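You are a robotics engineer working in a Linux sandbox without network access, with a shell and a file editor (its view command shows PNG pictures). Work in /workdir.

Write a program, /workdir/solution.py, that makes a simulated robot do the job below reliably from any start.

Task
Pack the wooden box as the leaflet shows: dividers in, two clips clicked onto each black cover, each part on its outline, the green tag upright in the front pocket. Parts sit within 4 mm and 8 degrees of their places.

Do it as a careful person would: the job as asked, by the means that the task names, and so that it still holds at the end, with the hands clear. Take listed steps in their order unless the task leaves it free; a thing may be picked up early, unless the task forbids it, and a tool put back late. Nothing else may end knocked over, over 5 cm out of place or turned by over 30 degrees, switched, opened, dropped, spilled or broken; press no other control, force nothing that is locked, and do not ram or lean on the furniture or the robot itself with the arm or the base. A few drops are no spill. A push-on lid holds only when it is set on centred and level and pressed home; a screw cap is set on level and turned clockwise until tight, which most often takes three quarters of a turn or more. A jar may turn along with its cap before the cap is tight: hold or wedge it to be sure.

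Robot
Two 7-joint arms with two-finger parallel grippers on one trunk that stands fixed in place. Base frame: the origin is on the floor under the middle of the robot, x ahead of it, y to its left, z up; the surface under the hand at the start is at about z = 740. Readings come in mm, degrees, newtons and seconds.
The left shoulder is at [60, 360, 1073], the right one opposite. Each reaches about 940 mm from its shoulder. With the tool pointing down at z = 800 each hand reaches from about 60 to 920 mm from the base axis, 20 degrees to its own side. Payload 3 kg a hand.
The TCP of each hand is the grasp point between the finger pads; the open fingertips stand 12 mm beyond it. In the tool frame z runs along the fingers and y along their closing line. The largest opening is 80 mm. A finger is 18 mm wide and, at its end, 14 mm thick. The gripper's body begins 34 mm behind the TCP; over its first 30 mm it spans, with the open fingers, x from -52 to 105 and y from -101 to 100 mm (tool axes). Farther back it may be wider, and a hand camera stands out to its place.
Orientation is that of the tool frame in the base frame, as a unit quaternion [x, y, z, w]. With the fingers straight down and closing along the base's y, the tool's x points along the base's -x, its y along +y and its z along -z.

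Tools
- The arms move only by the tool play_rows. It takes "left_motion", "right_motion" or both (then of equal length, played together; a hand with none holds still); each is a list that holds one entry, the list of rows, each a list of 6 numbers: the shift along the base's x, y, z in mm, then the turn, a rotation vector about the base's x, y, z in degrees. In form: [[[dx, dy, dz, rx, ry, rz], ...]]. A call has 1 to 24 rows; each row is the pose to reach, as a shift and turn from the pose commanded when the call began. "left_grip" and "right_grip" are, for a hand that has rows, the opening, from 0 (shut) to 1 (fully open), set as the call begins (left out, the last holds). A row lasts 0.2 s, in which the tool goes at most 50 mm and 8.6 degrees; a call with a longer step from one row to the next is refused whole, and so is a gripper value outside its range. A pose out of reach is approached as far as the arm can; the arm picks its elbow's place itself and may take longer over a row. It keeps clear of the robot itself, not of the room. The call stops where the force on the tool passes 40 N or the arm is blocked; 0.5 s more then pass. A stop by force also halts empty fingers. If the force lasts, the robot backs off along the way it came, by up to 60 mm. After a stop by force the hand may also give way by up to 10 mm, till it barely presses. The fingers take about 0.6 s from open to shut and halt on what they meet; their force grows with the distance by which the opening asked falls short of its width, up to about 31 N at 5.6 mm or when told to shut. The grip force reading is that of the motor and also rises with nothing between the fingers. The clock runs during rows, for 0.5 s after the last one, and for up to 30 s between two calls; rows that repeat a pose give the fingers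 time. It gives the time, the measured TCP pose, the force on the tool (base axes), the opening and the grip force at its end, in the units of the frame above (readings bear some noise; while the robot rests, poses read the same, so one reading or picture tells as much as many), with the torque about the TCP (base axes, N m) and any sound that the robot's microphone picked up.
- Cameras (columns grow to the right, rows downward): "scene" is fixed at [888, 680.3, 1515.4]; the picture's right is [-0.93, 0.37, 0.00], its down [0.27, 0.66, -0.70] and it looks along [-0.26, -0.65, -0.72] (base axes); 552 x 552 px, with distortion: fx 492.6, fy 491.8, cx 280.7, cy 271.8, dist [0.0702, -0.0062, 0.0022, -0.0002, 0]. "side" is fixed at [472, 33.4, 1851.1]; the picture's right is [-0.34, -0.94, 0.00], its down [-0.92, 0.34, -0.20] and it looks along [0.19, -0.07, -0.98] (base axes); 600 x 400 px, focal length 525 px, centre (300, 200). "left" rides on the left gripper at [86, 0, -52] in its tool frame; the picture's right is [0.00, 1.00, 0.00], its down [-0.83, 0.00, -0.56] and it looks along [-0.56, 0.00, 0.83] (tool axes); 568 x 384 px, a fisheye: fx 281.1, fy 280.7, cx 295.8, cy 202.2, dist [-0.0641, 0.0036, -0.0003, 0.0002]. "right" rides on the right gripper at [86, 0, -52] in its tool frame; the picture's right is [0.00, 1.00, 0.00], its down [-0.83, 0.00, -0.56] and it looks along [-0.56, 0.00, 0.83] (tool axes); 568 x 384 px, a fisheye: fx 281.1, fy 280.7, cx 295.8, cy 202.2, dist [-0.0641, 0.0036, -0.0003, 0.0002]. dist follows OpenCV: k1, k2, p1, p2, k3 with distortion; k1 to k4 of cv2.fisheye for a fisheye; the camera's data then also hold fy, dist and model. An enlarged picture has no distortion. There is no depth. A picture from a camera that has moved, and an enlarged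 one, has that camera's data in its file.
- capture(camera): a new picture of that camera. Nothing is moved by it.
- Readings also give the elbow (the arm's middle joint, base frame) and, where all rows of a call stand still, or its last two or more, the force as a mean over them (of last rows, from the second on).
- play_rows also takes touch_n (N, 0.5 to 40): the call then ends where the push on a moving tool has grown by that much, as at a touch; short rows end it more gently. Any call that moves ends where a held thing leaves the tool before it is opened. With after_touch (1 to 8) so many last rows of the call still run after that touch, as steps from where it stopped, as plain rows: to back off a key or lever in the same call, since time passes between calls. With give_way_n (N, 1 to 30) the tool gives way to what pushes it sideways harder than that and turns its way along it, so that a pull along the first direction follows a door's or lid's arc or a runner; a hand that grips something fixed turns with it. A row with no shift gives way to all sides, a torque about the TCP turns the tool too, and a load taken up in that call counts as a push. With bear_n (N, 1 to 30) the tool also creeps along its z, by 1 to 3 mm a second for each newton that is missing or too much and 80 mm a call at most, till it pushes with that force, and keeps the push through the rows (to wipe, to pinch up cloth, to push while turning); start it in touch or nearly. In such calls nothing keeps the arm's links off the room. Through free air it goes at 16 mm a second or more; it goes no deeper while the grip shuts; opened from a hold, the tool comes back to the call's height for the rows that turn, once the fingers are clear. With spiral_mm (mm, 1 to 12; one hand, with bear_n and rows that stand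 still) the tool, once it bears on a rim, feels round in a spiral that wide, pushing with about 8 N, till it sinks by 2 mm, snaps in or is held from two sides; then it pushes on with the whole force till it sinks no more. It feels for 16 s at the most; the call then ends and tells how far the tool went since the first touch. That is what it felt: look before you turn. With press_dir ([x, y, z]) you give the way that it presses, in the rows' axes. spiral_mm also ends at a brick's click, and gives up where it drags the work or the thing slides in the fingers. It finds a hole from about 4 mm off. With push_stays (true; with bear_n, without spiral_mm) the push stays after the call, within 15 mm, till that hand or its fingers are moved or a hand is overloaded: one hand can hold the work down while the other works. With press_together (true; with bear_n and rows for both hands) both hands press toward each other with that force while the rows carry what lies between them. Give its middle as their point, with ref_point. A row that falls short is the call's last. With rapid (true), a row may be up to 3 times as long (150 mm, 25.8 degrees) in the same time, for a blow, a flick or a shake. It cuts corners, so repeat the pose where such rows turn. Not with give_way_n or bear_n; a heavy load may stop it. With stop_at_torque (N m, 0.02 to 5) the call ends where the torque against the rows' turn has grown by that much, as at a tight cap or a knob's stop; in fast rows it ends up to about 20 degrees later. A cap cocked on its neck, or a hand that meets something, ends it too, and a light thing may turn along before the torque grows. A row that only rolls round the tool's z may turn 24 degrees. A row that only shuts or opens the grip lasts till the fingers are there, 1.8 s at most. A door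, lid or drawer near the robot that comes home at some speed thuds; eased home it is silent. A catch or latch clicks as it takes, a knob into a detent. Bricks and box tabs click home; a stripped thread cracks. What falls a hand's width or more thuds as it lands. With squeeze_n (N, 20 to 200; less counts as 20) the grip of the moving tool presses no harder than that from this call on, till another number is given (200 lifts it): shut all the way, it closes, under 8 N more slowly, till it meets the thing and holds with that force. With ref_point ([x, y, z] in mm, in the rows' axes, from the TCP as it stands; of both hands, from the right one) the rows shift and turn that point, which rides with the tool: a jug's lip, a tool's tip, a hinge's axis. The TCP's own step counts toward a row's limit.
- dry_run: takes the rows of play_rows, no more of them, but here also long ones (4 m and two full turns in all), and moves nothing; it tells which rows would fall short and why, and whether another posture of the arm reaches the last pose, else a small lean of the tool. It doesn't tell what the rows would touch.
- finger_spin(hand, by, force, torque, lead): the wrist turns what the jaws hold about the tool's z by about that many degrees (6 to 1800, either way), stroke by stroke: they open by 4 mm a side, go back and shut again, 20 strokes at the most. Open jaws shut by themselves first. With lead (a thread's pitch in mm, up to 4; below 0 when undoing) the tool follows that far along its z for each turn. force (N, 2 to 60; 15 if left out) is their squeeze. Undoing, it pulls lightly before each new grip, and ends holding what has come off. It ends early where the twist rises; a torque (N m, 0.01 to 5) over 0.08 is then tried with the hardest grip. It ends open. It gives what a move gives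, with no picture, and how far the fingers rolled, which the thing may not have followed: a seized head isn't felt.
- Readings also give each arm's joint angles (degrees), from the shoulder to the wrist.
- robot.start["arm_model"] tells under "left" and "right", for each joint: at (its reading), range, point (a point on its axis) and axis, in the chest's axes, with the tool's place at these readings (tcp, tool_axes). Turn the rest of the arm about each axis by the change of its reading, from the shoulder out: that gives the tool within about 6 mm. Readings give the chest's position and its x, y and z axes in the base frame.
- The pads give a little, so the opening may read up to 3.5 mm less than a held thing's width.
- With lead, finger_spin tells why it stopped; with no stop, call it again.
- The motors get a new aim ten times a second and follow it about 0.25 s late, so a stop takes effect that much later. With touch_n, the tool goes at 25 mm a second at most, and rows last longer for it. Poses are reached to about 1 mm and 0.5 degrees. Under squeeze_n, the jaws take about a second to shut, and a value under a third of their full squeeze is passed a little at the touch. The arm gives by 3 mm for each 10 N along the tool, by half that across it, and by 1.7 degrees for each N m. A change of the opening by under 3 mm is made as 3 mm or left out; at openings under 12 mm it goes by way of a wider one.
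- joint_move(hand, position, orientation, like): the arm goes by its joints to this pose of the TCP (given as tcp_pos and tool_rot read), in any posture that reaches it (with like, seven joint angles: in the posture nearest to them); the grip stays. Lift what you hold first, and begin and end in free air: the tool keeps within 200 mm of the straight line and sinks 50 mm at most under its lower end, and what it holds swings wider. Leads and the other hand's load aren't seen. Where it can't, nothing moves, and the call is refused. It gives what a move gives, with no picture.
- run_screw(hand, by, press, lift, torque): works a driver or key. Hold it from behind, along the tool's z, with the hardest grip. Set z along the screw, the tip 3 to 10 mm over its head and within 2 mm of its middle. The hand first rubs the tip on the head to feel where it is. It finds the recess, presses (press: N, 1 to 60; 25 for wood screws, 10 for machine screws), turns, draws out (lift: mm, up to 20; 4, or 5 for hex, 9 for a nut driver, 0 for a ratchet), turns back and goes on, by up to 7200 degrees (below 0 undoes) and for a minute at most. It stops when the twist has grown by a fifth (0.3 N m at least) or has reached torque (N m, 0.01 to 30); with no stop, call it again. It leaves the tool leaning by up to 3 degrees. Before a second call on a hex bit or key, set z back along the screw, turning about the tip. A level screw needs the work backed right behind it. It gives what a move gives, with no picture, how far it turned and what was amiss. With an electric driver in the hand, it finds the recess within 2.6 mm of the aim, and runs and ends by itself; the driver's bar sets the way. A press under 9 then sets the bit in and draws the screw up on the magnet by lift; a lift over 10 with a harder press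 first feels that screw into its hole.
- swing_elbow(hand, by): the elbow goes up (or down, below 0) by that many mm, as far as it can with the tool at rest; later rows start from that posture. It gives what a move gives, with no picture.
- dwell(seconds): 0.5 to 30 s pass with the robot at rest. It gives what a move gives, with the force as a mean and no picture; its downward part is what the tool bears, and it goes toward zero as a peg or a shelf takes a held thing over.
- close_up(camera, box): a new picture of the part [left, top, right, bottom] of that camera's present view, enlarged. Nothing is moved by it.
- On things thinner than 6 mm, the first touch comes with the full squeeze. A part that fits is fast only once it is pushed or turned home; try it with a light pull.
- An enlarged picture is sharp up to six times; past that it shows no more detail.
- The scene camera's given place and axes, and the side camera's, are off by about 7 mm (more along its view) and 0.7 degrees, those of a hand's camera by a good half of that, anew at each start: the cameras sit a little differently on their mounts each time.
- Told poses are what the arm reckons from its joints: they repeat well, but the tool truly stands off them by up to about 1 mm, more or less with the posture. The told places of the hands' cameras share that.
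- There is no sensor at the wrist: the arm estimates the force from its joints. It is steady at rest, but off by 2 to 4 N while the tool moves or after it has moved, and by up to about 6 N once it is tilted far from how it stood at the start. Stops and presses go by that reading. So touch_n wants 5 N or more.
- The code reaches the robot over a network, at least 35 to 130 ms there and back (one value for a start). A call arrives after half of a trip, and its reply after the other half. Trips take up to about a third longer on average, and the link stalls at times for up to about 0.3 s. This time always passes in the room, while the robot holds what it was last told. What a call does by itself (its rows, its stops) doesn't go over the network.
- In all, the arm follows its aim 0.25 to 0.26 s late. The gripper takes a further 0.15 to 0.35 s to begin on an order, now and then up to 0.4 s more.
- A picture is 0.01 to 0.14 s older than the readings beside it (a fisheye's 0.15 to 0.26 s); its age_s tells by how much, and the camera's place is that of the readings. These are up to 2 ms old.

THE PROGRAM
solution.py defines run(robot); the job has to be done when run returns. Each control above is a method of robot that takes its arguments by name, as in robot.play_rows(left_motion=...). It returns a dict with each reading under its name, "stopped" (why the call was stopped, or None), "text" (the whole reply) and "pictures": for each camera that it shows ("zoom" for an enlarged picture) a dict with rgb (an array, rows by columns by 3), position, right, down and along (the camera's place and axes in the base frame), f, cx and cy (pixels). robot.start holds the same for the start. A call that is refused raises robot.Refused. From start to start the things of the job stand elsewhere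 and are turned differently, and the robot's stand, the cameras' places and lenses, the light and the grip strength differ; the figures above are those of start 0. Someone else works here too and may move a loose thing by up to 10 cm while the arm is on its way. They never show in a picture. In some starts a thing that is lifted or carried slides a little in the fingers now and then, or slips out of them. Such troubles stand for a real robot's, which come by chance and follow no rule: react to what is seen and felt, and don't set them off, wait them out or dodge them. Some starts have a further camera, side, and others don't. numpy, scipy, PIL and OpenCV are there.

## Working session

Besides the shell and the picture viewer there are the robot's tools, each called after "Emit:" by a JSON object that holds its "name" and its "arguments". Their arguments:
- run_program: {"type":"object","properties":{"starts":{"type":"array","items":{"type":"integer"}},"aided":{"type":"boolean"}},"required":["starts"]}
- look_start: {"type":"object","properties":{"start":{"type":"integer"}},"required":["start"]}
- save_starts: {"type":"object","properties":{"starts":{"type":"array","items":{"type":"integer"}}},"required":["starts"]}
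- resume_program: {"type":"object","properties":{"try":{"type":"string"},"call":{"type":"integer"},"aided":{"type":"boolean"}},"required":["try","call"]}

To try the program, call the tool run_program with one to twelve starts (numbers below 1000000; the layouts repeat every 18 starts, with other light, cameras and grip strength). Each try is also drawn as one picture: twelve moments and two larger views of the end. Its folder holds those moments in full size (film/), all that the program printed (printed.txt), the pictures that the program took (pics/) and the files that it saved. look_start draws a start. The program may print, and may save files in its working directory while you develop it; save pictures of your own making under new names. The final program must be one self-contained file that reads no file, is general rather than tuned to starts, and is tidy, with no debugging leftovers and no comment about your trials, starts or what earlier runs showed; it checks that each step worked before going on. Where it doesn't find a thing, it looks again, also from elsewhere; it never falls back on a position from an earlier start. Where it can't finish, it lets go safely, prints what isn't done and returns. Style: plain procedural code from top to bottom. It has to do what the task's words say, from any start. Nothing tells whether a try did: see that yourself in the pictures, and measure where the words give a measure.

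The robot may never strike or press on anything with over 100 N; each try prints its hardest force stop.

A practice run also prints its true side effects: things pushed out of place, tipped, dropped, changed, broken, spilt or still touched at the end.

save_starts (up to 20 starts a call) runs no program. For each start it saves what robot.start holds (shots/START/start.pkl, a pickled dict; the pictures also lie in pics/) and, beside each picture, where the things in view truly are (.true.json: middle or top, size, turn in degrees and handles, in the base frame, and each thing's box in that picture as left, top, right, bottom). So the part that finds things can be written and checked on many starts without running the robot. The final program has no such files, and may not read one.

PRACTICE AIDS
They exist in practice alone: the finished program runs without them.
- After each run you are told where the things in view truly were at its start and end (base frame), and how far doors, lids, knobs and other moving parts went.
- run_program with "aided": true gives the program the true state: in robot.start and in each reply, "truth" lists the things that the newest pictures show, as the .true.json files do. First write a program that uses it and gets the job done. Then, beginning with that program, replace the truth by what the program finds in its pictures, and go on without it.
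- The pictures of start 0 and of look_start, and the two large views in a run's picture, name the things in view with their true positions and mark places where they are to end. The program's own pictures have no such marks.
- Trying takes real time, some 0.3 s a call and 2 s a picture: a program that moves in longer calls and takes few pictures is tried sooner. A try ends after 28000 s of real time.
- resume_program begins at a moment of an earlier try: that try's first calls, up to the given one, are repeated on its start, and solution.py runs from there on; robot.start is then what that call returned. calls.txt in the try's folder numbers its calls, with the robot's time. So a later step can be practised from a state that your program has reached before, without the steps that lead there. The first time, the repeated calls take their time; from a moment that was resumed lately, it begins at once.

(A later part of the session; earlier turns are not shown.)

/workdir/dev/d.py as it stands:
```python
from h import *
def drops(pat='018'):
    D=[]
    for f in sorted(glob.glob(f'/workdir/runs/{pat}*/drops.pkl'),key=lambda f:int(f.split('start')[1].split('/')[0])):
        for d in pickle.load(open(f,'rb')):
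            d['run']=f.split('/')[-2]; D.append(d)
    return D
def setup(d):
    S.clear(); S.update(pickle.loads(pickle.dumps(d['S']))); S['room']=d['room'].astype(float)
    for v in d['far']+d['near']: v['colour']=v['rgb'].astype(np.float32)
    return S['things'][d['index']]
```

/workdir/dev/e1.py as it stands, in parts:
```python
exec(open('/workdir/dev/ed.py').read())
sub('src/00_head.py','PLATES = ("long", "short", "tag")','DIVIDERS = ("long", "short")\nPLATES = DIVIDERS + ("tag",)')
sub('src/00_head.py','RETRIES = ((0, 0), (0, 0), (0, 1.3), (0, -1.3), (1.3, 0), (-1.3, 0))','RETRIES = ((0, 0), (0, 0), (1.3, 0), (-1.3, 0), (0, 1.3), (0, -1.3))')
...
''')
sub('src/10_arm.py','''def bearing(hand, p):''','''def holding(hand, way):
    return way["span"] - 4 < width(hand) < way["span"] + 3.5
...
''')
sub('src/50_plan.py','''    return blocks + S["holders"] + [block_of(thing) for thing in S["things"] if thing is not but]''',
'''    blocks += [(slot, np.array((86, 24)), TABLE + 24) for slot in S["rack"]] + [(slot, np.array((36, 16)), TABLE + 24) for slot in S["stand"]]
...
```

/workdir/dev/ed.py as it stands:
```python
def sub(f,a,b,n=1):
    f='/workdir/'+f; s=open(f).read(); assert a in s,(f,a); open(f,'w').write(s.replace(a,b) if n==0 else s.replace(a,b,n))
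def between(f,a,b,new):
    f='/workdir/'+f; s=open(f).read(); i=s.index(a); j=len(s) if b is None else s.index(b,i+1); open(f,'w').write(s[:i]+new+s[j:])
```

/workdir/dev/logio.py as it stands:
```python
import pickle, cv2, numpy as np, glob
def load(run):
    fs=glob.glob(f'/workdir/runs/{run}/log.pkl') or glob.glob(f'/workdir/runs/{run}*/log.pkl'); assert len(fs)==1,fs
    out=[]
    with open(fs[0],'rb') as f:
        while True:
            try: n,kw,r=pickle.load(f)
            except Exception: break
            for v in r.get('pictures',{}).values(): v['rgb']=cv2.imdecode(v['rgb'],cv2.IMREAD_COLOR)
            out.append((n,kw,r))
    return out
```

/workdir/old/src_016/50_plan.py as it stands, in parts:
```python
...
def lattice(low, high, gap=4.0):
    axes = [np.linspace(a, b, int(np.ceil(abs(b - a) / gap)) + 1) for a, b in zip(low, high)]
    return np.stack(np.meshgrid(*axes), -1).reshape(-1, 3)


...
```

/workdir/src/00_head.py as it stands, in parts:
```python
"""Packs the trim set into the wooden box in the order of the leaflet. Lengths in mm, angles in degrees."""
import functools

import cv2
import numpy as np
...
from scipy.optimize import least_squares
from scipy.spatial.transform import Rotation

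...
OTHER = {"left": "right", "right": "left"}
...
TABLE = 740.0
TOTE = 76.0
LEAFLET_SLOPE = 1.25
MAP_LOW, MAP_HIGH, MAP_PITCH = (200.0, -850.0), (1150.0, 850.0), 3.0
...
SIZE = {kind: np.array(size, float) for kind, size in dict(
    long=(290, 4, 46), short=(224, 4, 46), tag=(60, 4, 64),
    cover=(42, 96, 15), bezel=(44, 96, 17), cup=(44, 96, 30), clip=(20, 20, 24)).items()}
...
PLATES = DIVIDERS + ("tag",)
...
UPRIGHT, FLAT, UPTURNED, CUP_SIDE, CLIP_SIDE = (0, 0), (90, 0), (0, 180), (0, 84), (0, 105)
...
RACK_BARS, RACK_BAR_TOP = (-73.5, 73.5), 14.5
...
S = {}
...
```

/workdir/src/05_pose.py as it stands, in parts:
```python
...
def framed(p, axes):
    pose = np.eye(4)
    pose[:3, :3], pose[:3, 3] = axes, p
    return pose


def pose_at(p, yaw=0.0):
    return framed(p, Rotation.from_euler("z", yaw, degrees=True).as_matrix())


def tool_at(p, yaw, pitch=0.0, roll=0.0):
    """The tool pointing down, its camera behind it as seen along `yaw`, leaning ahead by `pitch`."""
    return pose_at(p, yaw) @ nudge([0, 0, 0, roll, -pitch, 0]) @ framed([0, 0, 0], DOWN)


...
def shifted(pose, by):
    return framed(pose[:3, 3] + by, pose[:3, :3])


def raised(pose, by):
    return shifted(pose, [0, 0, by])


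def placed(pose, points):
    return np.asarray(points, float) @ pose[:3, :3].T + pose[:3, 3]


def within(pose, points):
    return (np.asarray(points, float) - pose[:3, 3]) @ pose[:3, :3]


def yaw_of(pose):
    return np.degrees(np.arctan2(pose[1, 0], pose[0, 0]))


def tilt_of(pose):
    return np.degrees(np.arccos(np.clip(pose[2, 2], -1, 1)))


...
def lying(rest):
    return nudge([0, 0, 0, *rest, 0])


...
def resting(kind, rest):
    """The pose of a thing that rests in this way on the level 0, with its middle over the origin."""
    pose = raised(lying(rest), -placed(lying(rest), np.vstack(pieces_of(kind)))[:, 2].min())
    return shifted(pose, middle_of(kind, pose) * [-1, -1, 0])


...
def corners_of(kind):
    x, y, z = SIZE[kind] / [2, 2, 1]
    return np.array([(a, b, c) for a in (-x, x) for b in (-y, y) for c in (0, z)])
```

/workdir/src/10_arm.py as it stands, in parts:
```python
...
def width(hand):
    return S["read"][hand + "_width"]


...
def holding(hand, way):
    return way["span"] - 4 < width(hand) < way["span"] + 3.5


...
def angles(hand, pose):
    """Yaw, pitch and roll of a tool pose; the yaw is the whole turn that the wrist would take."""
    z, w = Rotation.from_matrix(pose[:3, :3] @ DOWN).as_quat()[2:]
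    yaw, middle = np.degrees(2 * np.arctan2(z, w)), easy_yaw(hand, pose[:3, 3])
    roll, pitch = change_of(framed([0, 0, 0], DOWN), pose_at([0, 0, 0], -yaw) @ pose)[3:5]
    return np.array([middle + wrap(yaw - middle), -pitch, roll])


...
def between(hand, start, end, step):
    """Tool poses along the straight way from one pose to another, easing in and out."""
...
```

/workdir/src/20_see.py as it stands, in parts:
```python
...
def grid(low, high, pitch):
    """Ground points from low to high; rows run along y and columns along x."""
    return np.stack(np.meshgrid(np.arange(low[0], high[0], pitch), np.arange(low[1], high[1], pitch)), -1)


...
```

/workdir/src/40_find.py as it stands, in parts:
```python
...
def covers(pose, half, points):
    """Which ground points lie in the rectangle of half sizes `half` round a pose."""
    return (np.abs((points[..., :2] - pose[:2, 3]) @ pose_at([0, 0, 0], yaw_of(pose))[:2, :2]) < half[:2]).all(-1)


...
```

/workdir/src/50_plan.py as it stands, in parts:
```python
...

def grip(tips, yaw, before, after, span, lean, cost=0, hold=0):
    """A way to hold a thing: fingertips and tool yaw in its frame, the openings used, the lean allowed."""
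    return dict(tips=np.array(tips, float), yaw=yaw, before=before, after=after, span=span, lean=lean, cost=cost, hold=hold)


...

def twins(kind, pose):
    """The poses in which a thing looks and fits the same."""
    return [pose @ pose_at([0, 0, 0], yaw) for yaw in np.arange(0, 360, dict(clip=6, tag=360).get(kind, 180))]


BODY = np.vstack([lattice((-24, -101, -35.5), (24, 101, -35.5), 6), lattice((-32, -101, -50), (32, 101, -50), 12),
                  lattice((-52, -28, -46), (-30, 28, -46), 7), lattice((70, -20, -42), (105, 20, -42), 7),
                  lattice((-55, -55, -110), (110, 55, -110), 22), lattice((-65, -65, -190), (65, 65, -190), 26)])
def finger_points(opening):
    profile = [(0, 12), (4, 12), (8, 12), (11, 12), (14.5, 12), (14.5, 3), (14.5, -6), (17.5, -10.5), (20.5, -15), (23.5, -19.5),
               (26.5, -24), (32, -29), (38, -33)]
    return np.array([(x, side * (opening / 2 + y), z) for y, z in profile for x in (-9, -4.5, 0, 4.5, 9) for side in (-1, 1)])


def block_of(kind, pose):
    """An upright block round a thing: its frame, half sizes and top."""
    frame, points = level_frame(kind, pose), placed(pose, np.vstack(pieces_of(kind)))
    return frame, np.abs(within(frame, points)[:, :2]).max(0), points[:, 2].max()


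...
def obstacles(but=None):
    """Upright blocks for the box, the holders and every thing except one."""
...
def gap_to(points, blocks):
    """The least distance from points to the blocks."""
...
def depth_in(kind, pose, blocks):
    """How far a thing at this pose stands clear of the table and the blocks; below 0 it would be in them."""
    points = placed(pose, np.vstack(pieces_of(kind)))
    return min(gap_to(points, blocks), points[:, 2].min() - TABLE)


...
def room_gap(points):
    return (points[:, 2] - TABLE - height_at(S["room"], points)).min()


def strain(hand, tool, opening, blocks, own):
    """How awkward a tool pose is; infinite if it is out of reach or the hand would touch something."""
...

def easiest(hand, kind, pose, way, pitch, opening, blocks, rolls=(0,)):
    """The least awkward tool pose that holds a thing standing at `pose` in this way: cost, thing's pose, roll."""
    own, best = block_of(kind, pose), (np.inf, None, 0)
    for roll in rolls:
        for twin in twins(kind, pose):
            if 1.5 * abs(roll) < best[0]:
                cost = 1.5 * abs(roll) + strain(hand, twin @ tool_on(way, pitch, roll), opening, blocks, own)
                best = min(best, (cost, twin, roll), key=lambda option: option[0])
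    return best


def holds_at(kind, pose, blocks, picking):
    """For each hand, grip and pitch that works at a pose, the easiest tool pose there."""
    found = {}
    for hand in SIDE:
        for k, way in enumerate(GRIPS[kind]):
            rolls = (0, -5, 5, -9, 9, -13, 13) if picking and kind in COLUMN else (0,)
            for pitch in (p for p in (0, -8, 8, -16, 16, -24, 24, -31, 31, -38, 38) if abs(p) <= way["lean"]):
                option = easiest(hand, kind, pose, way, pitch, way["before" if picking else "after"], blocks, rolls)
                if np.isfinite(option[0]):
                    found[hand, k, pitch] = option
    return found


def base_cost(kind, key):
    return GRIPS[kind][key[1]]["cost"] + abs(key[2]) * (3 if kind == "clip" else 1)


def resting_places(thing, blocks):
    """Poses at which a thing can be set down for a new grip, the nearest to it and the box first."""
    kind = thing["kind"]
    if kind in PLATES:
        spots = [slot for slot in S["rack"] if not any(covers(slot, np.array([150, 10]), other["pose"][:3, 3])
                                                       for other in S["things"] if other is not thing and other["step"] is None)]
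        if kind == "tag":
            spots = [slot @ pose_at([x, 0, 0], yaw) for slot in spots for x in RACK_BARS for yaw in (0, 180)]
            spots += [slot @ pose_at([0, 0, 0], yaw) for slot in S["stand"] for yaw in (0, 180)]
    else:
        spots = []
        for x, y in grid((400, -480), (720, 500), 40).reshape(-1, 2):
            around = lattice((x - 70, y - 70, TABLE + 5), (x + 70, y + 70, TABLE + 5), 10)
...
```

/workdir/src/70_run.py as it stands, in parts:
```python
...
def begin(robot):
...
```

View /workdir/dev/m.png

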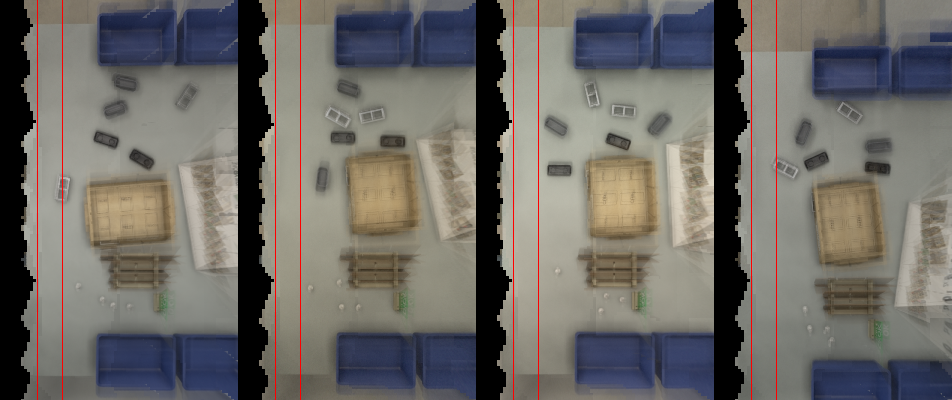

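```bash
cd /workdir && cat > /tmp/e2.py <<'EOF'
import sys; sys.path.insert(0,'/workdir/dev')
from ed import *
f='src/50_plan.py'
between(f,'def grip(','def twins','''def grip(tips, yaw, before, after, span, lean=0, sway=0, cost=0, hold=0, rest=UPRIGHT, slack=0):
    """A way to hold a thing that rests as `rest`.

    It has the fingertips in the thing's frame, the tool's yaw, the openings before and after, the width
    that is held, and by how much the tool may lean about the closing line and sway across it."""
    return dict(tips=np.array(tips, float), yaw=yaw, before=before, after=after, span=span, lean=lean, sway=sway, cost=cost,
                hold=hold, rest=rest, slack=slack)


def flat_grips(places):
    return [grip((x, -0.5, 23), yaw, 58, 56, 46, rest=FLAT, cost=abs(x) / 10) for x in places for yaw in (0, 180)]


GRIPS = {
    "long": [grip((0, 0, 32), 0, 30, 20, 4, 16, 40)] + flat_grips((-133, -108, -82, -30, 30, 82, 108, 133)),
    "short": [grip((-30, 0, 32), 0, 30, 20, 4, 16, 40), grip((30, 0, 32), 0, 30, 20, 4, 16, 40, cost=8)] + flat_grips((-100, -76, -52, 0, 52, 76, 100)),
    "tag": [grip((0, 0, 49), yaw, 76, 72, 60, 24) for yaw in (-90, 90)]
           + [grip((0, 0, 46), yaw, 26, 20, 4, 24, 30, cost=25) for yaw in (0, 180)]
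           + [grip((0, -0.5 * side, 14), yaw, 74, 70, 60, rest=(90 * side, 0)) for side in (-1, 1) for yaw in (-90, 90)]
           + [grip((0, -0.5 * side, 32), yaw, 76, 74, 64, rest=(90 * side, 0), cost=10) for side in (-1, 1) for yaw in (0, 180)]
           + [grip((0, 0, 15), yaw, 76, 72, 60, rest=UPTURNED) for yaw in (-90, 90)],
    "cover": [grip((0, 0, 7), 90, 0, 0, 11.5, 8, 13, hold=20), grip((0, 0, 4), 90, 58, 54, 42, 38, 13, cost=20)],
    "cup": [grip((0, 0, 19.5), 90, 60, 46.5, 42, 38, 13)]
           + [grip((0, 45, 18), yaw, 18, 14, 3.5, 38, 13, cost=40) for yaw in (0, 180)]
           + [grip((-4, y, 15), yaw, 46, 42, 30, 16, rest=CUP_SIDE, cost=10 - abs(y) / 4) for y in (-32, 0, 32) for yaw in (-90, 90)]
           + [grip((0, y, 14), 90, 60, 52, 39, rest=UPTURNED, slack=2) for y in (-25, 25)],
    "bezel": [grip((0, 0, 7), 0, 22, 14, 7.5, 16, 13), grip((0, 0, 4), 90, 60, 56, 43, 38, 13, cost=20)],
    "clip": [grip((0, 0, 9.5), 0, 28, 17, 12, 24)]
            + [grip((5.5, 0, -1), yaw, 32, 28, 18, rest=CLIP_SIDE, slack=1) for yaw in (0, 180)]
            + [grip((4, 0, 12), yaw, 34, 32, 19, rest=CLIP_SIDE, slack=5, cost=20) for yaw in range(0, 360, 20)]
            + [grip((0, 0, 4), 0, 28, 24, 16, rest=UPTURNED)],
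}


def tool_on(way, pitch, roll=0):
    """The tool's pose in the frame of the thing that it holds."""
    lie = lying(way["rest"])[:3, :3]
    axes = lie.T @ tool_at([0, 0, 0], way["yaw"], pitch, roll)[:3, :3]
    return framed(way["tips"] + lie[2] * (5 + 6 * abs(np.sin(np.radians(pitch)))) - 7 * axes[:, 2], axes)


''')
between(f,'def easiest',None,'''def easiest(hand, kind, pose, way, pitch, opening, blocks, rolls=(0,)):
    """The least awkward tool pose that holds a thing resting at `pose` in this way: cost, thing's pose, roll."""
    own, best, poses = block_of(kind, pose), (np.inf, None, 0), twins(kind, pose)
    for roll in rolls:
        on = tool_on(way, pitch, roll)
        for twin in poses:
            lean = 180 - tilt_of(twin @ on)
            cost = 1.5 * abs(roll) + max(0, lean - np.hypot(pitch, roll)) / 2
            if cost < best[0] and lean < 45:
                best = min(best, (cost + strain(hand, twin @ on, opening, blocks, own), twin, roll), key=lambda option: option[0])
    return best


def holds_at(kind, pose, blocks, picking):
    """For each hand, grip and pitch that works at a pose, the easiest tool pose there."""
    found = {}
    for hand in SIDE:
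        for k, way in enumerate(GRIPS[kind]):
            rolls = [r for r in (0, -5, 5, -9, 9, -13, 13, -20, 20, -30, 30, -40, 40) if abs(r) <= way["sway"] * picking]
            for pitch in (p for p in (0, -8, 8, -16, 16, -24, 24, -31, 31, -38, 38) if abs(p) <= way["lean"]):
                option = easiest(hand, kind, pose, way, pitch, way["before" if picking else "after"], blocks, rolls)
                if np.isfinite(option[0]):
                    found[hand, k, pitch] = option
    return found


def base_cost(kind, key):
    return GRIPS[kind][key[1]]["cost"] + abs(key[2]) * (3 if kind == "clip" else 1)


def ranked(kind, holds):
    return sorted(holds, key=lambda key: base_cost(kind, key) + holds[key][0])


def resting_places(thing, rest, blocks):
    """Poses at which a thing can be set down for a new grip, the nearest to it and the box first."""
    kind, lie, middle = thing["kind"], resting(thing["kind"], rest), S["box"][1, 3]
    in_holder = kind in PLATES and rest == UPRIGHT
    if in_holder:
        spots = [slot for slot in S["rack"] if not any(covers(slot, np.array([150, 10]), other["pose"][:3, 3])
                                                       for other in S["things"] if other is not thing and other["step"] is None)]
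        if kind == "tag":
            spots = [slot @ pose_at([x, 0, 0], yaw) for slot in spots for x in RACK_BARS for yaw in (0, 180)]
            spots += [slot @ pose_at([0, 0, 0], yaw) for slot in S["stand"] for yaw in (0, 180)]
    else:
        yaws = range(0, 360, 30) if rest != UPRIGHT else [0] if kind == "clip" else range(0, 180, 30)
        spots = [pose_at([x, y, TABLE], yaw) @ lie for x, y in grid((360, middle - 400), (720, middle + 420), 40).reshape(-1, 2) for yaw in yaws]
    half = np.maximum(np.abs(placed(lie, corners_of(kind))[:, :2]).max(0) + 22, 60)
    around = within(lie, lattice((*-half, 5), (*half, 5), 10))
    for spot in sorted(spots, key=lambda spot: np.linalg.norm((spot - thing["pose"])[:2, 3]) + np.linalg.norm((spot - S["box"])[:2, 3])):
        points = placed(spot, around)
        if in_holder or (points[:, 0].min() > NEAR_EDGE and room_gap(points) > 0 and gap_to(points, blocks) > 0):
            yield spot


def first_resting_place(thing, keys, onward, blocks):
    """The nearest resting place that one of the holds `keys` gets to and one of `onward`, if any, takes it from."""
    kind = thing["kind"]

    def works(key, spot, opening):
        way = GRIPS[kind][key[1]]
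        cost, twin, _ = easiest(key[0], kind, spot, way, key[2], way[opening], blocks)
        return twin if cost < 18 else None

    for spot in resting_places(thing, GRIPS[kind][keys[0][1]]["rest"], blocks):
        if not onward or any(works(key, spot, "before") is not None for key in onward):
            for key in keys:
                twin = works(key, spot, "after")
                if twin is not None:
                    return key, twin
    return None


def meetings(kind, key):
    """The upright holds in which the other hand can take over a thing held as `key`, each with the poses of both tools."""
    side, way, found = SIDE[key[0]], GRIPS[kind][key[1]], []
    giving = np.vstack([BODY, finger_points(way["after"])])
    for k, other in enumerate(GRIPS[kind]):
        for twin in twins(kind, np.linalg.inv(tool_on(way, 0))) if other["rest"] == UPRIGHT and not way["slack"] > 2 else []:
            relative = twin @ tool_on(other, 0)
            lean = tilt_of(relative) / 2
            for giver in (tool_at(MEETING, -90 * side, lean), tool_at(MEETING, 0, 0, -side * lean)):
                giver = shifted(giver, -giver[:3, :3] @ relative[:3, 3] / 2)
                taker = giver @ relative
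                if np.allclose(taker[:3, 2], giver[:3, 2] * [1, -1, 1], atol=0.03) and -5 < side * angles(OTHER[key[0]], taker)[0] < 95:
                    fingers = placed(relative, finger_points(other["before"]))
                    gap = min(cdist(giving, placed(relative, BODY)).min(), cdist(BODY, fingers).min())
                    if gap > 14:
                        found.append((other["cost"] - gap, (OTHER[key[0]], k, 0), giver, taker))
    return [meeting[1:] for meeting in sorted(found, key=lambda meeting: meeting[0])]


def plan_righting(thing, picks, blocks):
    """For a thing that lies: a handover that stands it up or else a place to lay it down where one can begin."""
    kind, keys = thing["kind"], ranked(thing["kind"], picks)
    rest, ends, handovers = GRIPS[kind][keys[0][1]]["rest"], {}, {}
    for key in ((hand, k, 0) for hand in SIDE for k, way in enumerate(GRIPS[kind]) if way["rest"] == rest):
        for meeting in meetings(kind, key):
            if meeting[0] not in ends:
                ends[meeting[0]] = first_resting_place(thing, [meeting[0]], None, blocks)
            if ends[meeting[0]]:
                handovers.setdefault(key, dict(key=key, end=ends[meeting[0]][1], meeting=meeting, onward=60))
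    ready = [handovers[key] for key in keys if key in handovers]
    relay = not ready and handovers and first_resting_place(thing, keys[:3], list(handovers), blocks)
    return [dict(key=relay[0], end=relay[1], onward=120)] if relay else ready[:1]


def plan(things, goal):
    """Choose a thing and how to carry it: straight to the goal, or else to a place where it can be taken anew."""
    kind, jobs = things[0]["kind"], []
    for thing in things:
        blocks = obstacles(but=thing)
        picks, puts = holds_at(kind, thing["pose"], blocks, True), holds_at(kind, goal, blocks, False)
        standing = {key: pick for key, pick in picks.items() if GRIPS[kind][key[1]]["rest"] == UPRIGHT}
        options = [dict(key=key, end=puts[key][1], direct=True, onward=puts[key][0]) for key in standing if key in puts]
        if standing and puts and min((base_cost(kind, key) + picks[key][0] + puts[key][0] for key in picks if key in puts), default=np.inf) > 70:
            onward = ranked(kind, puts)[:3]
            relay = first_resting_place(thing, ranked(kind, standing)[:3], onward, blocks)
            if relay:
                options.append(dict(key=relay[0], end=relay[1], onward=40 + base_cost(kind, onward[0]) + puts[onward[0]][0]))
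        if len(picks) > len(standing):
            options += plan_righting(thing, {key: pick for key, pick in picks.items() if key not in standing}, blocks)
        for option in options:
            key, (cost, start, roll) = option["key"], picks[option["key"]]
            jobs.append(dict(option, cost=base_cost(kind, key) + cost + option["onward"], thing=thing, hand=key[0], way=GRIPS[kind][key[1]],
                             pitch=key[2], start=start, roll=roll))
    return min(jobs, key=lambda job: job["cost"], default=None)


def plan_drag(thing):
    """For a thing that no grip gets at: the hand, the tool pose that presses on it and the shift that frees it."""
    kind, pose, blocks = thing["kind"], thing["pose"], obstacles(but=thing)
    own = frame, half, top = block_of(kind, pose)
    reach, presses, drags = np.maximum(half - 12, 5), [], []
    for x, y in lattice((*-reach, 0), (*reach, 0), reach.max() / 2)[:, :2]:
        for hand, yaw, pitch in itertools.product(SIDE, range(0, 360, 15), (0, -15, 15, -30)):
            tool = frame @ tool_on(grip((x, y, top - frame[2, 3]), yaw, 0, 0, 0), pitch)
            presses.append((strain(hand, tool, 0, blocks, own) + abs(pitch) / 2 + 8 * np.hypot(*(x, y) / half), hand, tool))
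    presses = sorted((press for press in presses if np.isfinite(press[0])), key=lambda press: press[0])[:60]
    room, step = min(depth_in(kind, raised(pose, 2), blocks), 0) - 1.5, max(6, SIZE[kind].max() / 16)
    for yaw in np.r_[yaw_of(S["box"]) + np.arange(0, 360, 22.5), yaw_of(frame) + np.arange(0, 360, 90)]:
        left = presses
        for length in step * np.arange(1, 17):
            shift = length * pose_at([0, 0, 0], yaw)[:3, 0]
            left = [press for press in left if np.isfinite(strain(press[1], shifted(press[2], shift), 0, blocks, own))]
            if not left or depth_in(kind, shifted(pose, shift + [0, 0, 2]), blocks) < room:
                break
            holds = holds_at(kind, shifted(pose, shift), blocks, True)
            drags += [(base_cost(kind, key) + 3 * hold[0] + left[0][0] + 2 * length / step, *left[0][1:], shift) for key, hold in holds.items()]
            if any(hold[0] < 6 for hold in holds.values()):
                break
    return min(drags, key=lambda drag: drag[0])[1:] if drags else None
''')
sub('src/00_head.py','import functools\n','import functools\nimport itertools\n')
sub('src/00_head.py','from scipy.spatial.transform','from scipy.spatial.distance import cdist\nfrom scipy.spatial.transform')
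sub('src/00_head.py','TOTE = 76.0\n','NEAR_EDGE = 290.0\nMEETING = (520.0, 0.0, 950.0)\nTOTE = 76.0\n')
sub('src/10_arm.py','return way["span"] - 4 < width(hand) < way["span"] + 3.5','return -4 - way["slack"] < width(hand) - way["span"] < 3.5 + way["slack"]')
EOF
python /tmp/e2.py && cd dev && python - <<'EOF'
from d import *
D=drops(); setup(D[0])
for kind in GRIPS:
    for k,way in enumerate(GRIPS[kind]):
        if way['rest']!=UPRIGHT:
            t0=time.time(); M=meetings(kind,('left',k,0)); M2=meetings(kind,('right',k,0))
            if M or M2: print(kind,k,way['tips'],way['yaw'],way['rest'],len(M),len(M2),[(m[0][1],angles('left',m[1]).round().tolist(),angles('right',m[2]).round().tolist(),(m[2]-m[1])[:3,3].round().tolist()) for m in M[:2]])
EOF
grep BAD /tmp/far.txt; wc -l /tmp/far.txt
```

```text
long 1 [-133.    -0.5   23. ] 0 (90, 0) 1 0 [(0, [0.0, -0.0, -45.0], [0.0, -0.0, 45.0], [133.0, -23.0, 7.0])]
long 2 [-133.    -0.5   23. ] 180 (90, 0) 0 1 []
long 3 [-108.    -0.5   23. ] 0 (90, 0) 1 0 [(0, [0.0, -0.0, -45.0], [0.0, -0.0, 45.0], [108.0, -23.0, 7.0])]
long 4 [-108.    -0.5   23. ] 180 (90, 0) 0 1 []
long 5 [-82.   -0.5  23. ] 0 (90, 0) 1 0 [(0, [0.0, -0.0, -45.0], [0.0, -0.0, 45.0], [82.0, -23.0, 7.0])]
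long 6 [-82.   -0.5  23. ] 180 (90, 0) 0 1 []
long 11 [82.  -0.5 23. ] 0 (90, 0) 1 0 [(0, [0.0, -0.0, -45.0], [0.0, -0.0, 45.0], [-82.0, -23.0, 7.0])]
long 12 [82.  -0.5 23. ] 180 (90, 0) 0 1 []
long 13 [108.   -0.5  23. ] 0 (90, 0) 1 0 [(0, [-0.0, -0.0, -45.0], [0.0, -0.0, 45.0], [-108.0, -23.0, 7.0])]
long 14 [108.   -0.5  23. ] 180 (90, 0) 0 1 []
long 15 [133.   -0.5  23. ] 0 (90, 0) 1 0 [(0, [0.0, -0.0, -45.0], [0.0, -0.0, 45.0], [-133.0, -23.0, 7.0])]
long 16 [133.   -0.5  23. ] 180 (90, 0) 0 1 []
short 2 [-100.    -0.5   23. ] 0 (90, 0) 1 0 [(1, [0.0, -0.0, -45.0], [0.0, -0.0, 45.0], [130.0, -23.0, 7.0])]
short 3 [-100.    -0.5   23. ] 180 (90, 0) 0 1 []
short 4 [-76.   -0.5  23. ] 0 (90, 0) 1 0 [(1, [0.0, -0.0, -45.0], [0.0, -0.0, 45.0], [106.0, -23.0, 7.0])]
short 5 [-76.   -0.5  23. ] 180 (90, 0) 0 1 []
short 6 [-52.   -0.5  23. ] 0 (90, 0) 1 0 [(1, [0.0, -0.0, -45.0], [0.0, -0.0, 45.0], [82.0, -23.0, 7.0])]
short 7 [-52.   -0.5  23. ] 180 (90, 0) 0 1 []
short 10 [52.  -0.5 23. ] 0 (90, 0) 1 0 [(0, [0.0, -0.0, -45.0], [0.0, -0.0, 45.0], [-82.0, -23.0, 7.0])]
short 11 [52.  -0.5 23. ] 180 (90, 0) 0 1 []
short 12 [76.  -0.5 23. ] 0 (90, 0) 1 0 [(0, [-0.0, -0.0, -45.0], [0.0, -0.0, 45.0], [-106.0, -23.0, 7.0])]
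short 13 [76.  -0.5 23. ] 180 (90, 0) 0 1 []
short 14 [100.   -0.5  23. ] 0 (90, 0) 1 0 [(0, [0.0, -0.0, -45.0], [0.0, -0.0, 45.0], [-130.0, -23.0, 7.0])]
short 15 [100.   -0.5  23. ] 180 (90, 0) 0 1 []
tag 5 [ 0.   0.5 14. ] 90 (-90, 0) 2 2 [(0, [-90.0, 45.0, 0.0], [90.0, 45.0, -0.0], [0.0, -41.0, 25.0]), (3, [-90.0, 45.0, 0.0], [0.0, -0.0, 45.0], [0.0, -39.0, 23.0])]
tag 6 [ 0.  -0.5 14. ] -90 (90, 0) 2 2 [(1, [-90.0, 45.0, 0.0], [90.0, 45.0, 0.0], [0.0, -41.0, 25.0]), (2, [-90.0, 45.0, 0.0], [0.0, 0.0, 45.0], [0.0, -39.0, 23.0])]
tag 12 [ 0.  0. 15.] -90 (0, 180) 4 4 [(0, [-90.0, 90.0, 0.0], [90.0, 90.0, -0.0], [0.0, -58.0, 0.0]), (0, [0.0, -0.0, -90.0], [0.0, 0.0, 90.0], [0.0, -58.0, 0.0])]
tag 13 [ 0.  0. 15.] 90 (0, 180) 4 4 [(1, [-90.0, 90.0, 0.0], [90.0, 90.0, 0.0], [0.0, -58.0, 0.0]), (1, [0.0, -0.0, -90.0], [-0.0, -0.0, 90.0], [0.0, -58.0, 0.0])]
cup 9 [  0. -25.  14.] 90 (0, 180) 6 6 [(0, [-90.0, 90.0, 0.0], [90.0, 90.0, 0.0], [0.0, -30.0, 25.0]), (0, [-0.0, -0.0, -90.0], [-0.0, -0.0, 90.0], [25.0, -30.0, 0.0])]
cup 10 [ 0. 25. 14.] 90 (0, 180) 6 6 [(0, [-90.0, 90.0, 0.0], [90.0, 90.0, 0.0], [0.0, -29.0, -25.0]), (0, [0.0, -0.0, -90.0], [-0.0, -0.0, 90.0], [-25.0, -30.0, 0.0])]
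clip 1 [ 5.5  0.  -1. ] 0 (0, 105) 16 16 [(0, [-90.0, 53.0, 0.0], [90.0, 52.0, 0.0], [0.0, -24.0, 11.0]), (0, [-90.0, 53.0, 0.0], [84.0, 52.0, 5.0], [0.0, -24.0, 11.0])]
clip 21 [0. 0. 4.] 0 (0, 180) 32 32 [(0, [-90.0, 90.0, 0.0], [24.0, 37.0, 82.0], [0.0, -30.0, 0.0]), (0, [0.0, -0.0, -90.0], [66.0, 82.0, 37.0], [0.0, -29.0, -0.0])]
23 clip tilt 105 z 748 rank [1] 0.82/306 0.75/0 0.44/175 0.36/279 9s BAD
29 /tmp/far.txt
```

```bash
cd /workdir/dev && python - <<'EOF'
from d import *
D=drops(); setup(D[0]); kind='cup'
for k0,way in enumerate(GRIPS[kind]):
  if way['rest']==CUP_SIDE:
    giving=np.vstack([BODY,finger_points(way['after'])])
    for k,other in enumerate(GRIPS[kind][:3]):
        for twin in twins(kind,np.linalg.inv(tool_on(way,0))):
            rel=twin@tool_on(other,0); lean=tilt_of(rel)/2
            for giver in (tool_at(MEETING,-90,lean),tool_at(MEETING,0,0,-lean)):
                taker=giver@rel
                if np.allclose(taker[:3,2],giver[:3,2]*[1,-1,1],atol=0.03):
                    print(k0,way['tips'],way['yaw'],k,angles('right',taker).round(),'%.1f %.1f %.1f'%(cdist(giving,placed(rel,BODY)).min(),cdist(BODY,placed(rel,finger_points(other['before']))).min(),cdist(finger_points(46),placed(rel,finger_points(other['before']))).min()))
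EOF
```

```text
4 [ -4. -32.  15.] 90 0 [ 0. -0. 42.] 1.6 2.3 28.8
4 [ -4. -32.  15.] 90 0 [180.   0. -42.] 1.6 2.3 28.8
4 [ -4. -32.  15.] 90 1 [-90. -42.  -0.] 6.9 38.0 23.2
4 [ -4. -32.  15.] 90 1 [90. 42.  0.] 3.0 38.2 2.9
4 [ -4. -32.  15.] 90 2 [90. 42.  0.] 6.9 38.0 23.2
4 [ -4. -32.  15.] 90 2 [-90. -42.  -0.] 6.9 38.2 2.9
6 [-4.  0. 15.] 90 0 [ 0. -0. 42.] 1.3 2.0 25.2
6 [-4.  0. 15.] 90 0 [180.   0. -42.] 1.3 2.0 25.2
6 [-4.  0. 15.] 90 1 [-90. -42.  -0.] 6.9 37.6 0.9
6 [-4.  0. 15.] 90 1 [90. 42.  0.] 3.0 37.6 0.9
6 [-4.  0. 15.] 90 2 [90. 42.  0.] 3.0 37.6 0.9
6 [-4.  0. 15.] 90 2 [-90. -42.  -0.] 6.9 37.6 0.9
8 [-4. 32. 15.] 90 0 [ 0. -0. 42.] 1.6 2.3 28.8
8 [-4. 32. 15.] 90 0 [180.   0. -42.] 1.6 2.3 28.8
8 [-4. 32. 15.] 90 1 [-90. -42.  -0.] 6.9 38.2 2.9
8 [-4. 32. 15.] 90 1 [90. 42.  0.] 6.9 38.0 23.2
8 [-4. 32. 15.] 90 2 [90. 42.  0.] 3.0 38.2 2.9
8 [-4. 32. 15.] 90 2 [270. -42.  -0.] 6.9 38.0 23.2
```

```bash
cd /workdir && cat > /tmp/e2.py <<'EOF'
import sys; sys.path.insert(0,'/workdir/dev')
from ed import *
f='src/50_plan.py'
between(f,'def meetings','def plan_righting','''def meetings(kind, key):
    """The upright holds in which the other hand can take over a thing held as `key`, each with the poses of both tools."""
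    hand, side, way, found = OTHER[key[0]], SIDE[key[0]], GRIPS[kind][key[1]], []
    giving, poses = np.vstack([BODY, finger_points(way["after"])]), twins(kind, np.linalg.inv(tool_on(way, 0)))
    for (k, other), pitch, twin in itertools.product(enumerate(GRIPS[kind]), (0, 16), poses):
        relative = twin @ tool_on(other, pitch)
        lean, fingers = tilt_of(relative) / 2, placed(relative, finger_points(other["before"]))
        if other["rest"] != UPRIGHT or way["slack"] > 2 or cdist(finger_points(way["span"]), fingers).min() < 3:
            continue
        for giver in (tool_at(MEETING, -90 * side, lean), tool_at(MEETING, 0, 0, -side * lean)):
            giver = shifted(giver, -giver[:3, :3] @ relative[:3, 3] / 2)
            taker = giver @ relative
            if np.allclose(taker[:3, 2], giver[:3, 2] * [1, -1, 1], atol=0.03) and -5 < side * angles(hand, taker)[0] < 95:
                gap = min(cdist(giving, placed(relative, BODY)).min(), cdist(BODY, fingers).min())
                if gap > 14:
                    found.append((other["cost"] + 2 * pitch - gap, (hand, k, pitch), giver, taker))
    return [meeting[1:] for meeting in sorted(found, key=lambda meeting: meeting[0])]


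''')
EOF
python /tmp/e2.py && cd dev && python - <<'EOF'
from d import *
D=drops(); setup(D[0])
for kind in ('tag','cup','clip'):
    for k,way in enumerate(GRIPS[kind]):
        if way['rest']!=UPRIGHT:
            t0=time.time(); M=meetings(kind,('left',k,0)); M2=meetings(kind,('right',k,0))
            if M or M2: print(kind,k,way['tips'],way['yaw'],way['rest'],len(M),len(M2),[(m[0][1:],angles('left',m[1]).round().tolist(),angles('right',m[2]).round().tolist(),(m[2]-m[1])[:3,3].round().tolist()) for m in M[:2]],'%.2f'%(time.time()-t0))
EOF
```

```text
tag 5 [ 0.   0.5 14. ] 90 (-90, 0) 3 3 [((0, 0), [-90.0, 45.0, 0.0], [90.0, 45.0, -0.0], [0.0, -41.0, 25.0]), ((0, 16), [-90.0, 53.0, 0.0], [90.0, 53.0, 0.0], [0.0, -40.0, 31.0])] 0.04
tag 6 [ 0.  -0.5 14. ] -90 (90, 0) 3 3 [((1, 0), [-90.0, 45.0, 0.0], [90.0, 45.0, 0.0], [0.0, -41.0, 25.0]), ((1, 16), [-90.0, 53.0, 0.0], [90.0, 53.0, -0.0], [0.0, -40.0, 31.0])] 0.04
tag 12 [ 0.  0. 15.] -90 (0, 180) 4 4 [((0, 0), [-90.0, 90.0, 0.0], [90.0, 90.0, -0.0], [0.0, -58.0, 0.0]), ((0, 0), [0.0, -0.0, -90.0], [0.0, 0.0, 90.0], [0.0, -58.0, 0.0])] 0.02
tag 13 [ 0.  0. 15.] 90 (0, 180) 4 4 [((1, 0), [-90.0, 90.0, 0.0], [90.0, 90.0, 0.0], [0.0, -58.0, 0.0]), ((1, 0), [0.0, -0.0, -90.0], [-0.0, -0.0, 90.0], [0.0, -58.0, 0.0])] 0.02
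cup 3 [ -4. -32.  15.] -90 (0, 84) 0 1 [] 0.01
cup 4 [ -4. -32.  15.] 90 (0, 84) 1 0 [((2, 16), [0.0, -0.0, -50.0], [90.0, 50.0, 0.0], [77.0, -23.0, 3.0])] 0.01
cup 7 [-4. 32. 15.] -90 (0, 84) 0 1 [] 0.04
cup 8 [-4. 32. 15.] 90 (0, 84) 1 0 [((1, 16), [-0.0, -0.0, -50.0], [90.0, 50.0, 0.0], [-77.0, -23.0, 3.0])] 0.02
cup 9 [  0. -25.  14.] 90 (0, 180) 6 6 [((0, 0), [-90.0, 90.0, 0.0], [90.0, 90.0, 0.0], [0.0, -30.0, 25.0]), ((0, 0), [-0.0, -0.0, -90.0], [-0.0, -0.0, 90.0], [25.0, -30.0, 0.0])] 0.06
cup 10 [ 0. 25. 14.] 90 (0, 180) 6 6 [((0, 0), [-90.0, 90.0, 0.0], [90.0, 90.0, 0.0], [0.0, -29.0, -25.0]), ((0, 0), [0.0, -0.0, -90.0], [-0.0, -0.0, 90.0], [-25.0, -30.0, 0.0])] 0.03
clip 1 [ 5.5  0.  -1. ] 0 (0, 105) 7 7 [((0, 0), [-90.0, 53.0, 0.0], [36.0, 31.0, 42.0], [0.0, -24.0, 11.0]), ((0, 0), [-90.0, 53.0, 0.0], [0.0, -0.0, 52.0], [0.0, -24.0, 11.0])] 0.57
clip 21 [0. 0. 4.] 0 (0, 180) 32 32 [((0, 0), [-90.0, 90.0, 0.0], [24.0, 37.0, 82.0], [0.0, -30.0, 0.0]), ((0, 0), [0.0, -0.0, -90.0], [66.0, 82.0, 37.0], [0.0, -29.0, -0.0])] 0.96
```

```bash
cd /workdir && cat runs/016*/notes.txt | grep " take " | awk '{k=$3; if ($6<8) {n[k]++; if(!(k in lo)||$6<lo[k])lo[k]=$6; if($6>hi[k])hi[k]=$6}} END{for(k in n)print k,n[k],lo[k],hi[k]}'; cd dev; python - <<'EOF'
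from h import *
for run in ('016_start126','016_start132'):
    L=load(run); W=[r[h+'_width'] for n,kw,r in L for h in SIDE if h+'_width' in r and r[h+'_width']<2]
    print(np.unique(W,return_counts=True))
    for i,(n,kw,r) in enumerate(L):
        if r.get('stopped') and 'left the tool' in r['stopped']: print(i,r['stopped'][:150],r['left_width'],r['right_width'])
EOF
grep BAD /tmp/far.txt; wc -l /tmp/far.txt
```

```text
tag 1 3.60 3.60
bezel 24 0.00 7.70
short 32 3.00 3.60
long 13 3.00 3.60
cup 1 2.40 2.40
(array([0. , 0.8]), array([284,   3]))
135 stopped in row 6 (left hand): the held thing left the tool; the commanded pose is now the measured one 0.0 80.2
245 stopped in row 5 (left hand): the held thing left the tool; the commanded pose is now the measured one 0.0 80.2
409 stopped in row 4 (left hand): the held thing left the tool; the commanded pose is now the measured one 0.0 0.0
(array([0.]), array([334]))
357 stopped in row 4 (left hand): the held thing left the tool; the commanded pose is now the measured one 0.0 0.0
545 stopped in row 10 (right hand): the held thing left the tool; the commanded pose is now the measured one 79.9 0.0
562 stopped in row 12 (right hand): the held thing left the tool; the commanded pose is now the measured one 79.9 0.0
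23 clip tilt 105 z 748 rank [1] 0.82/306 0.75/0 0.44/175 0.36/279 9s BAD
43 /tmp/far.txt
```

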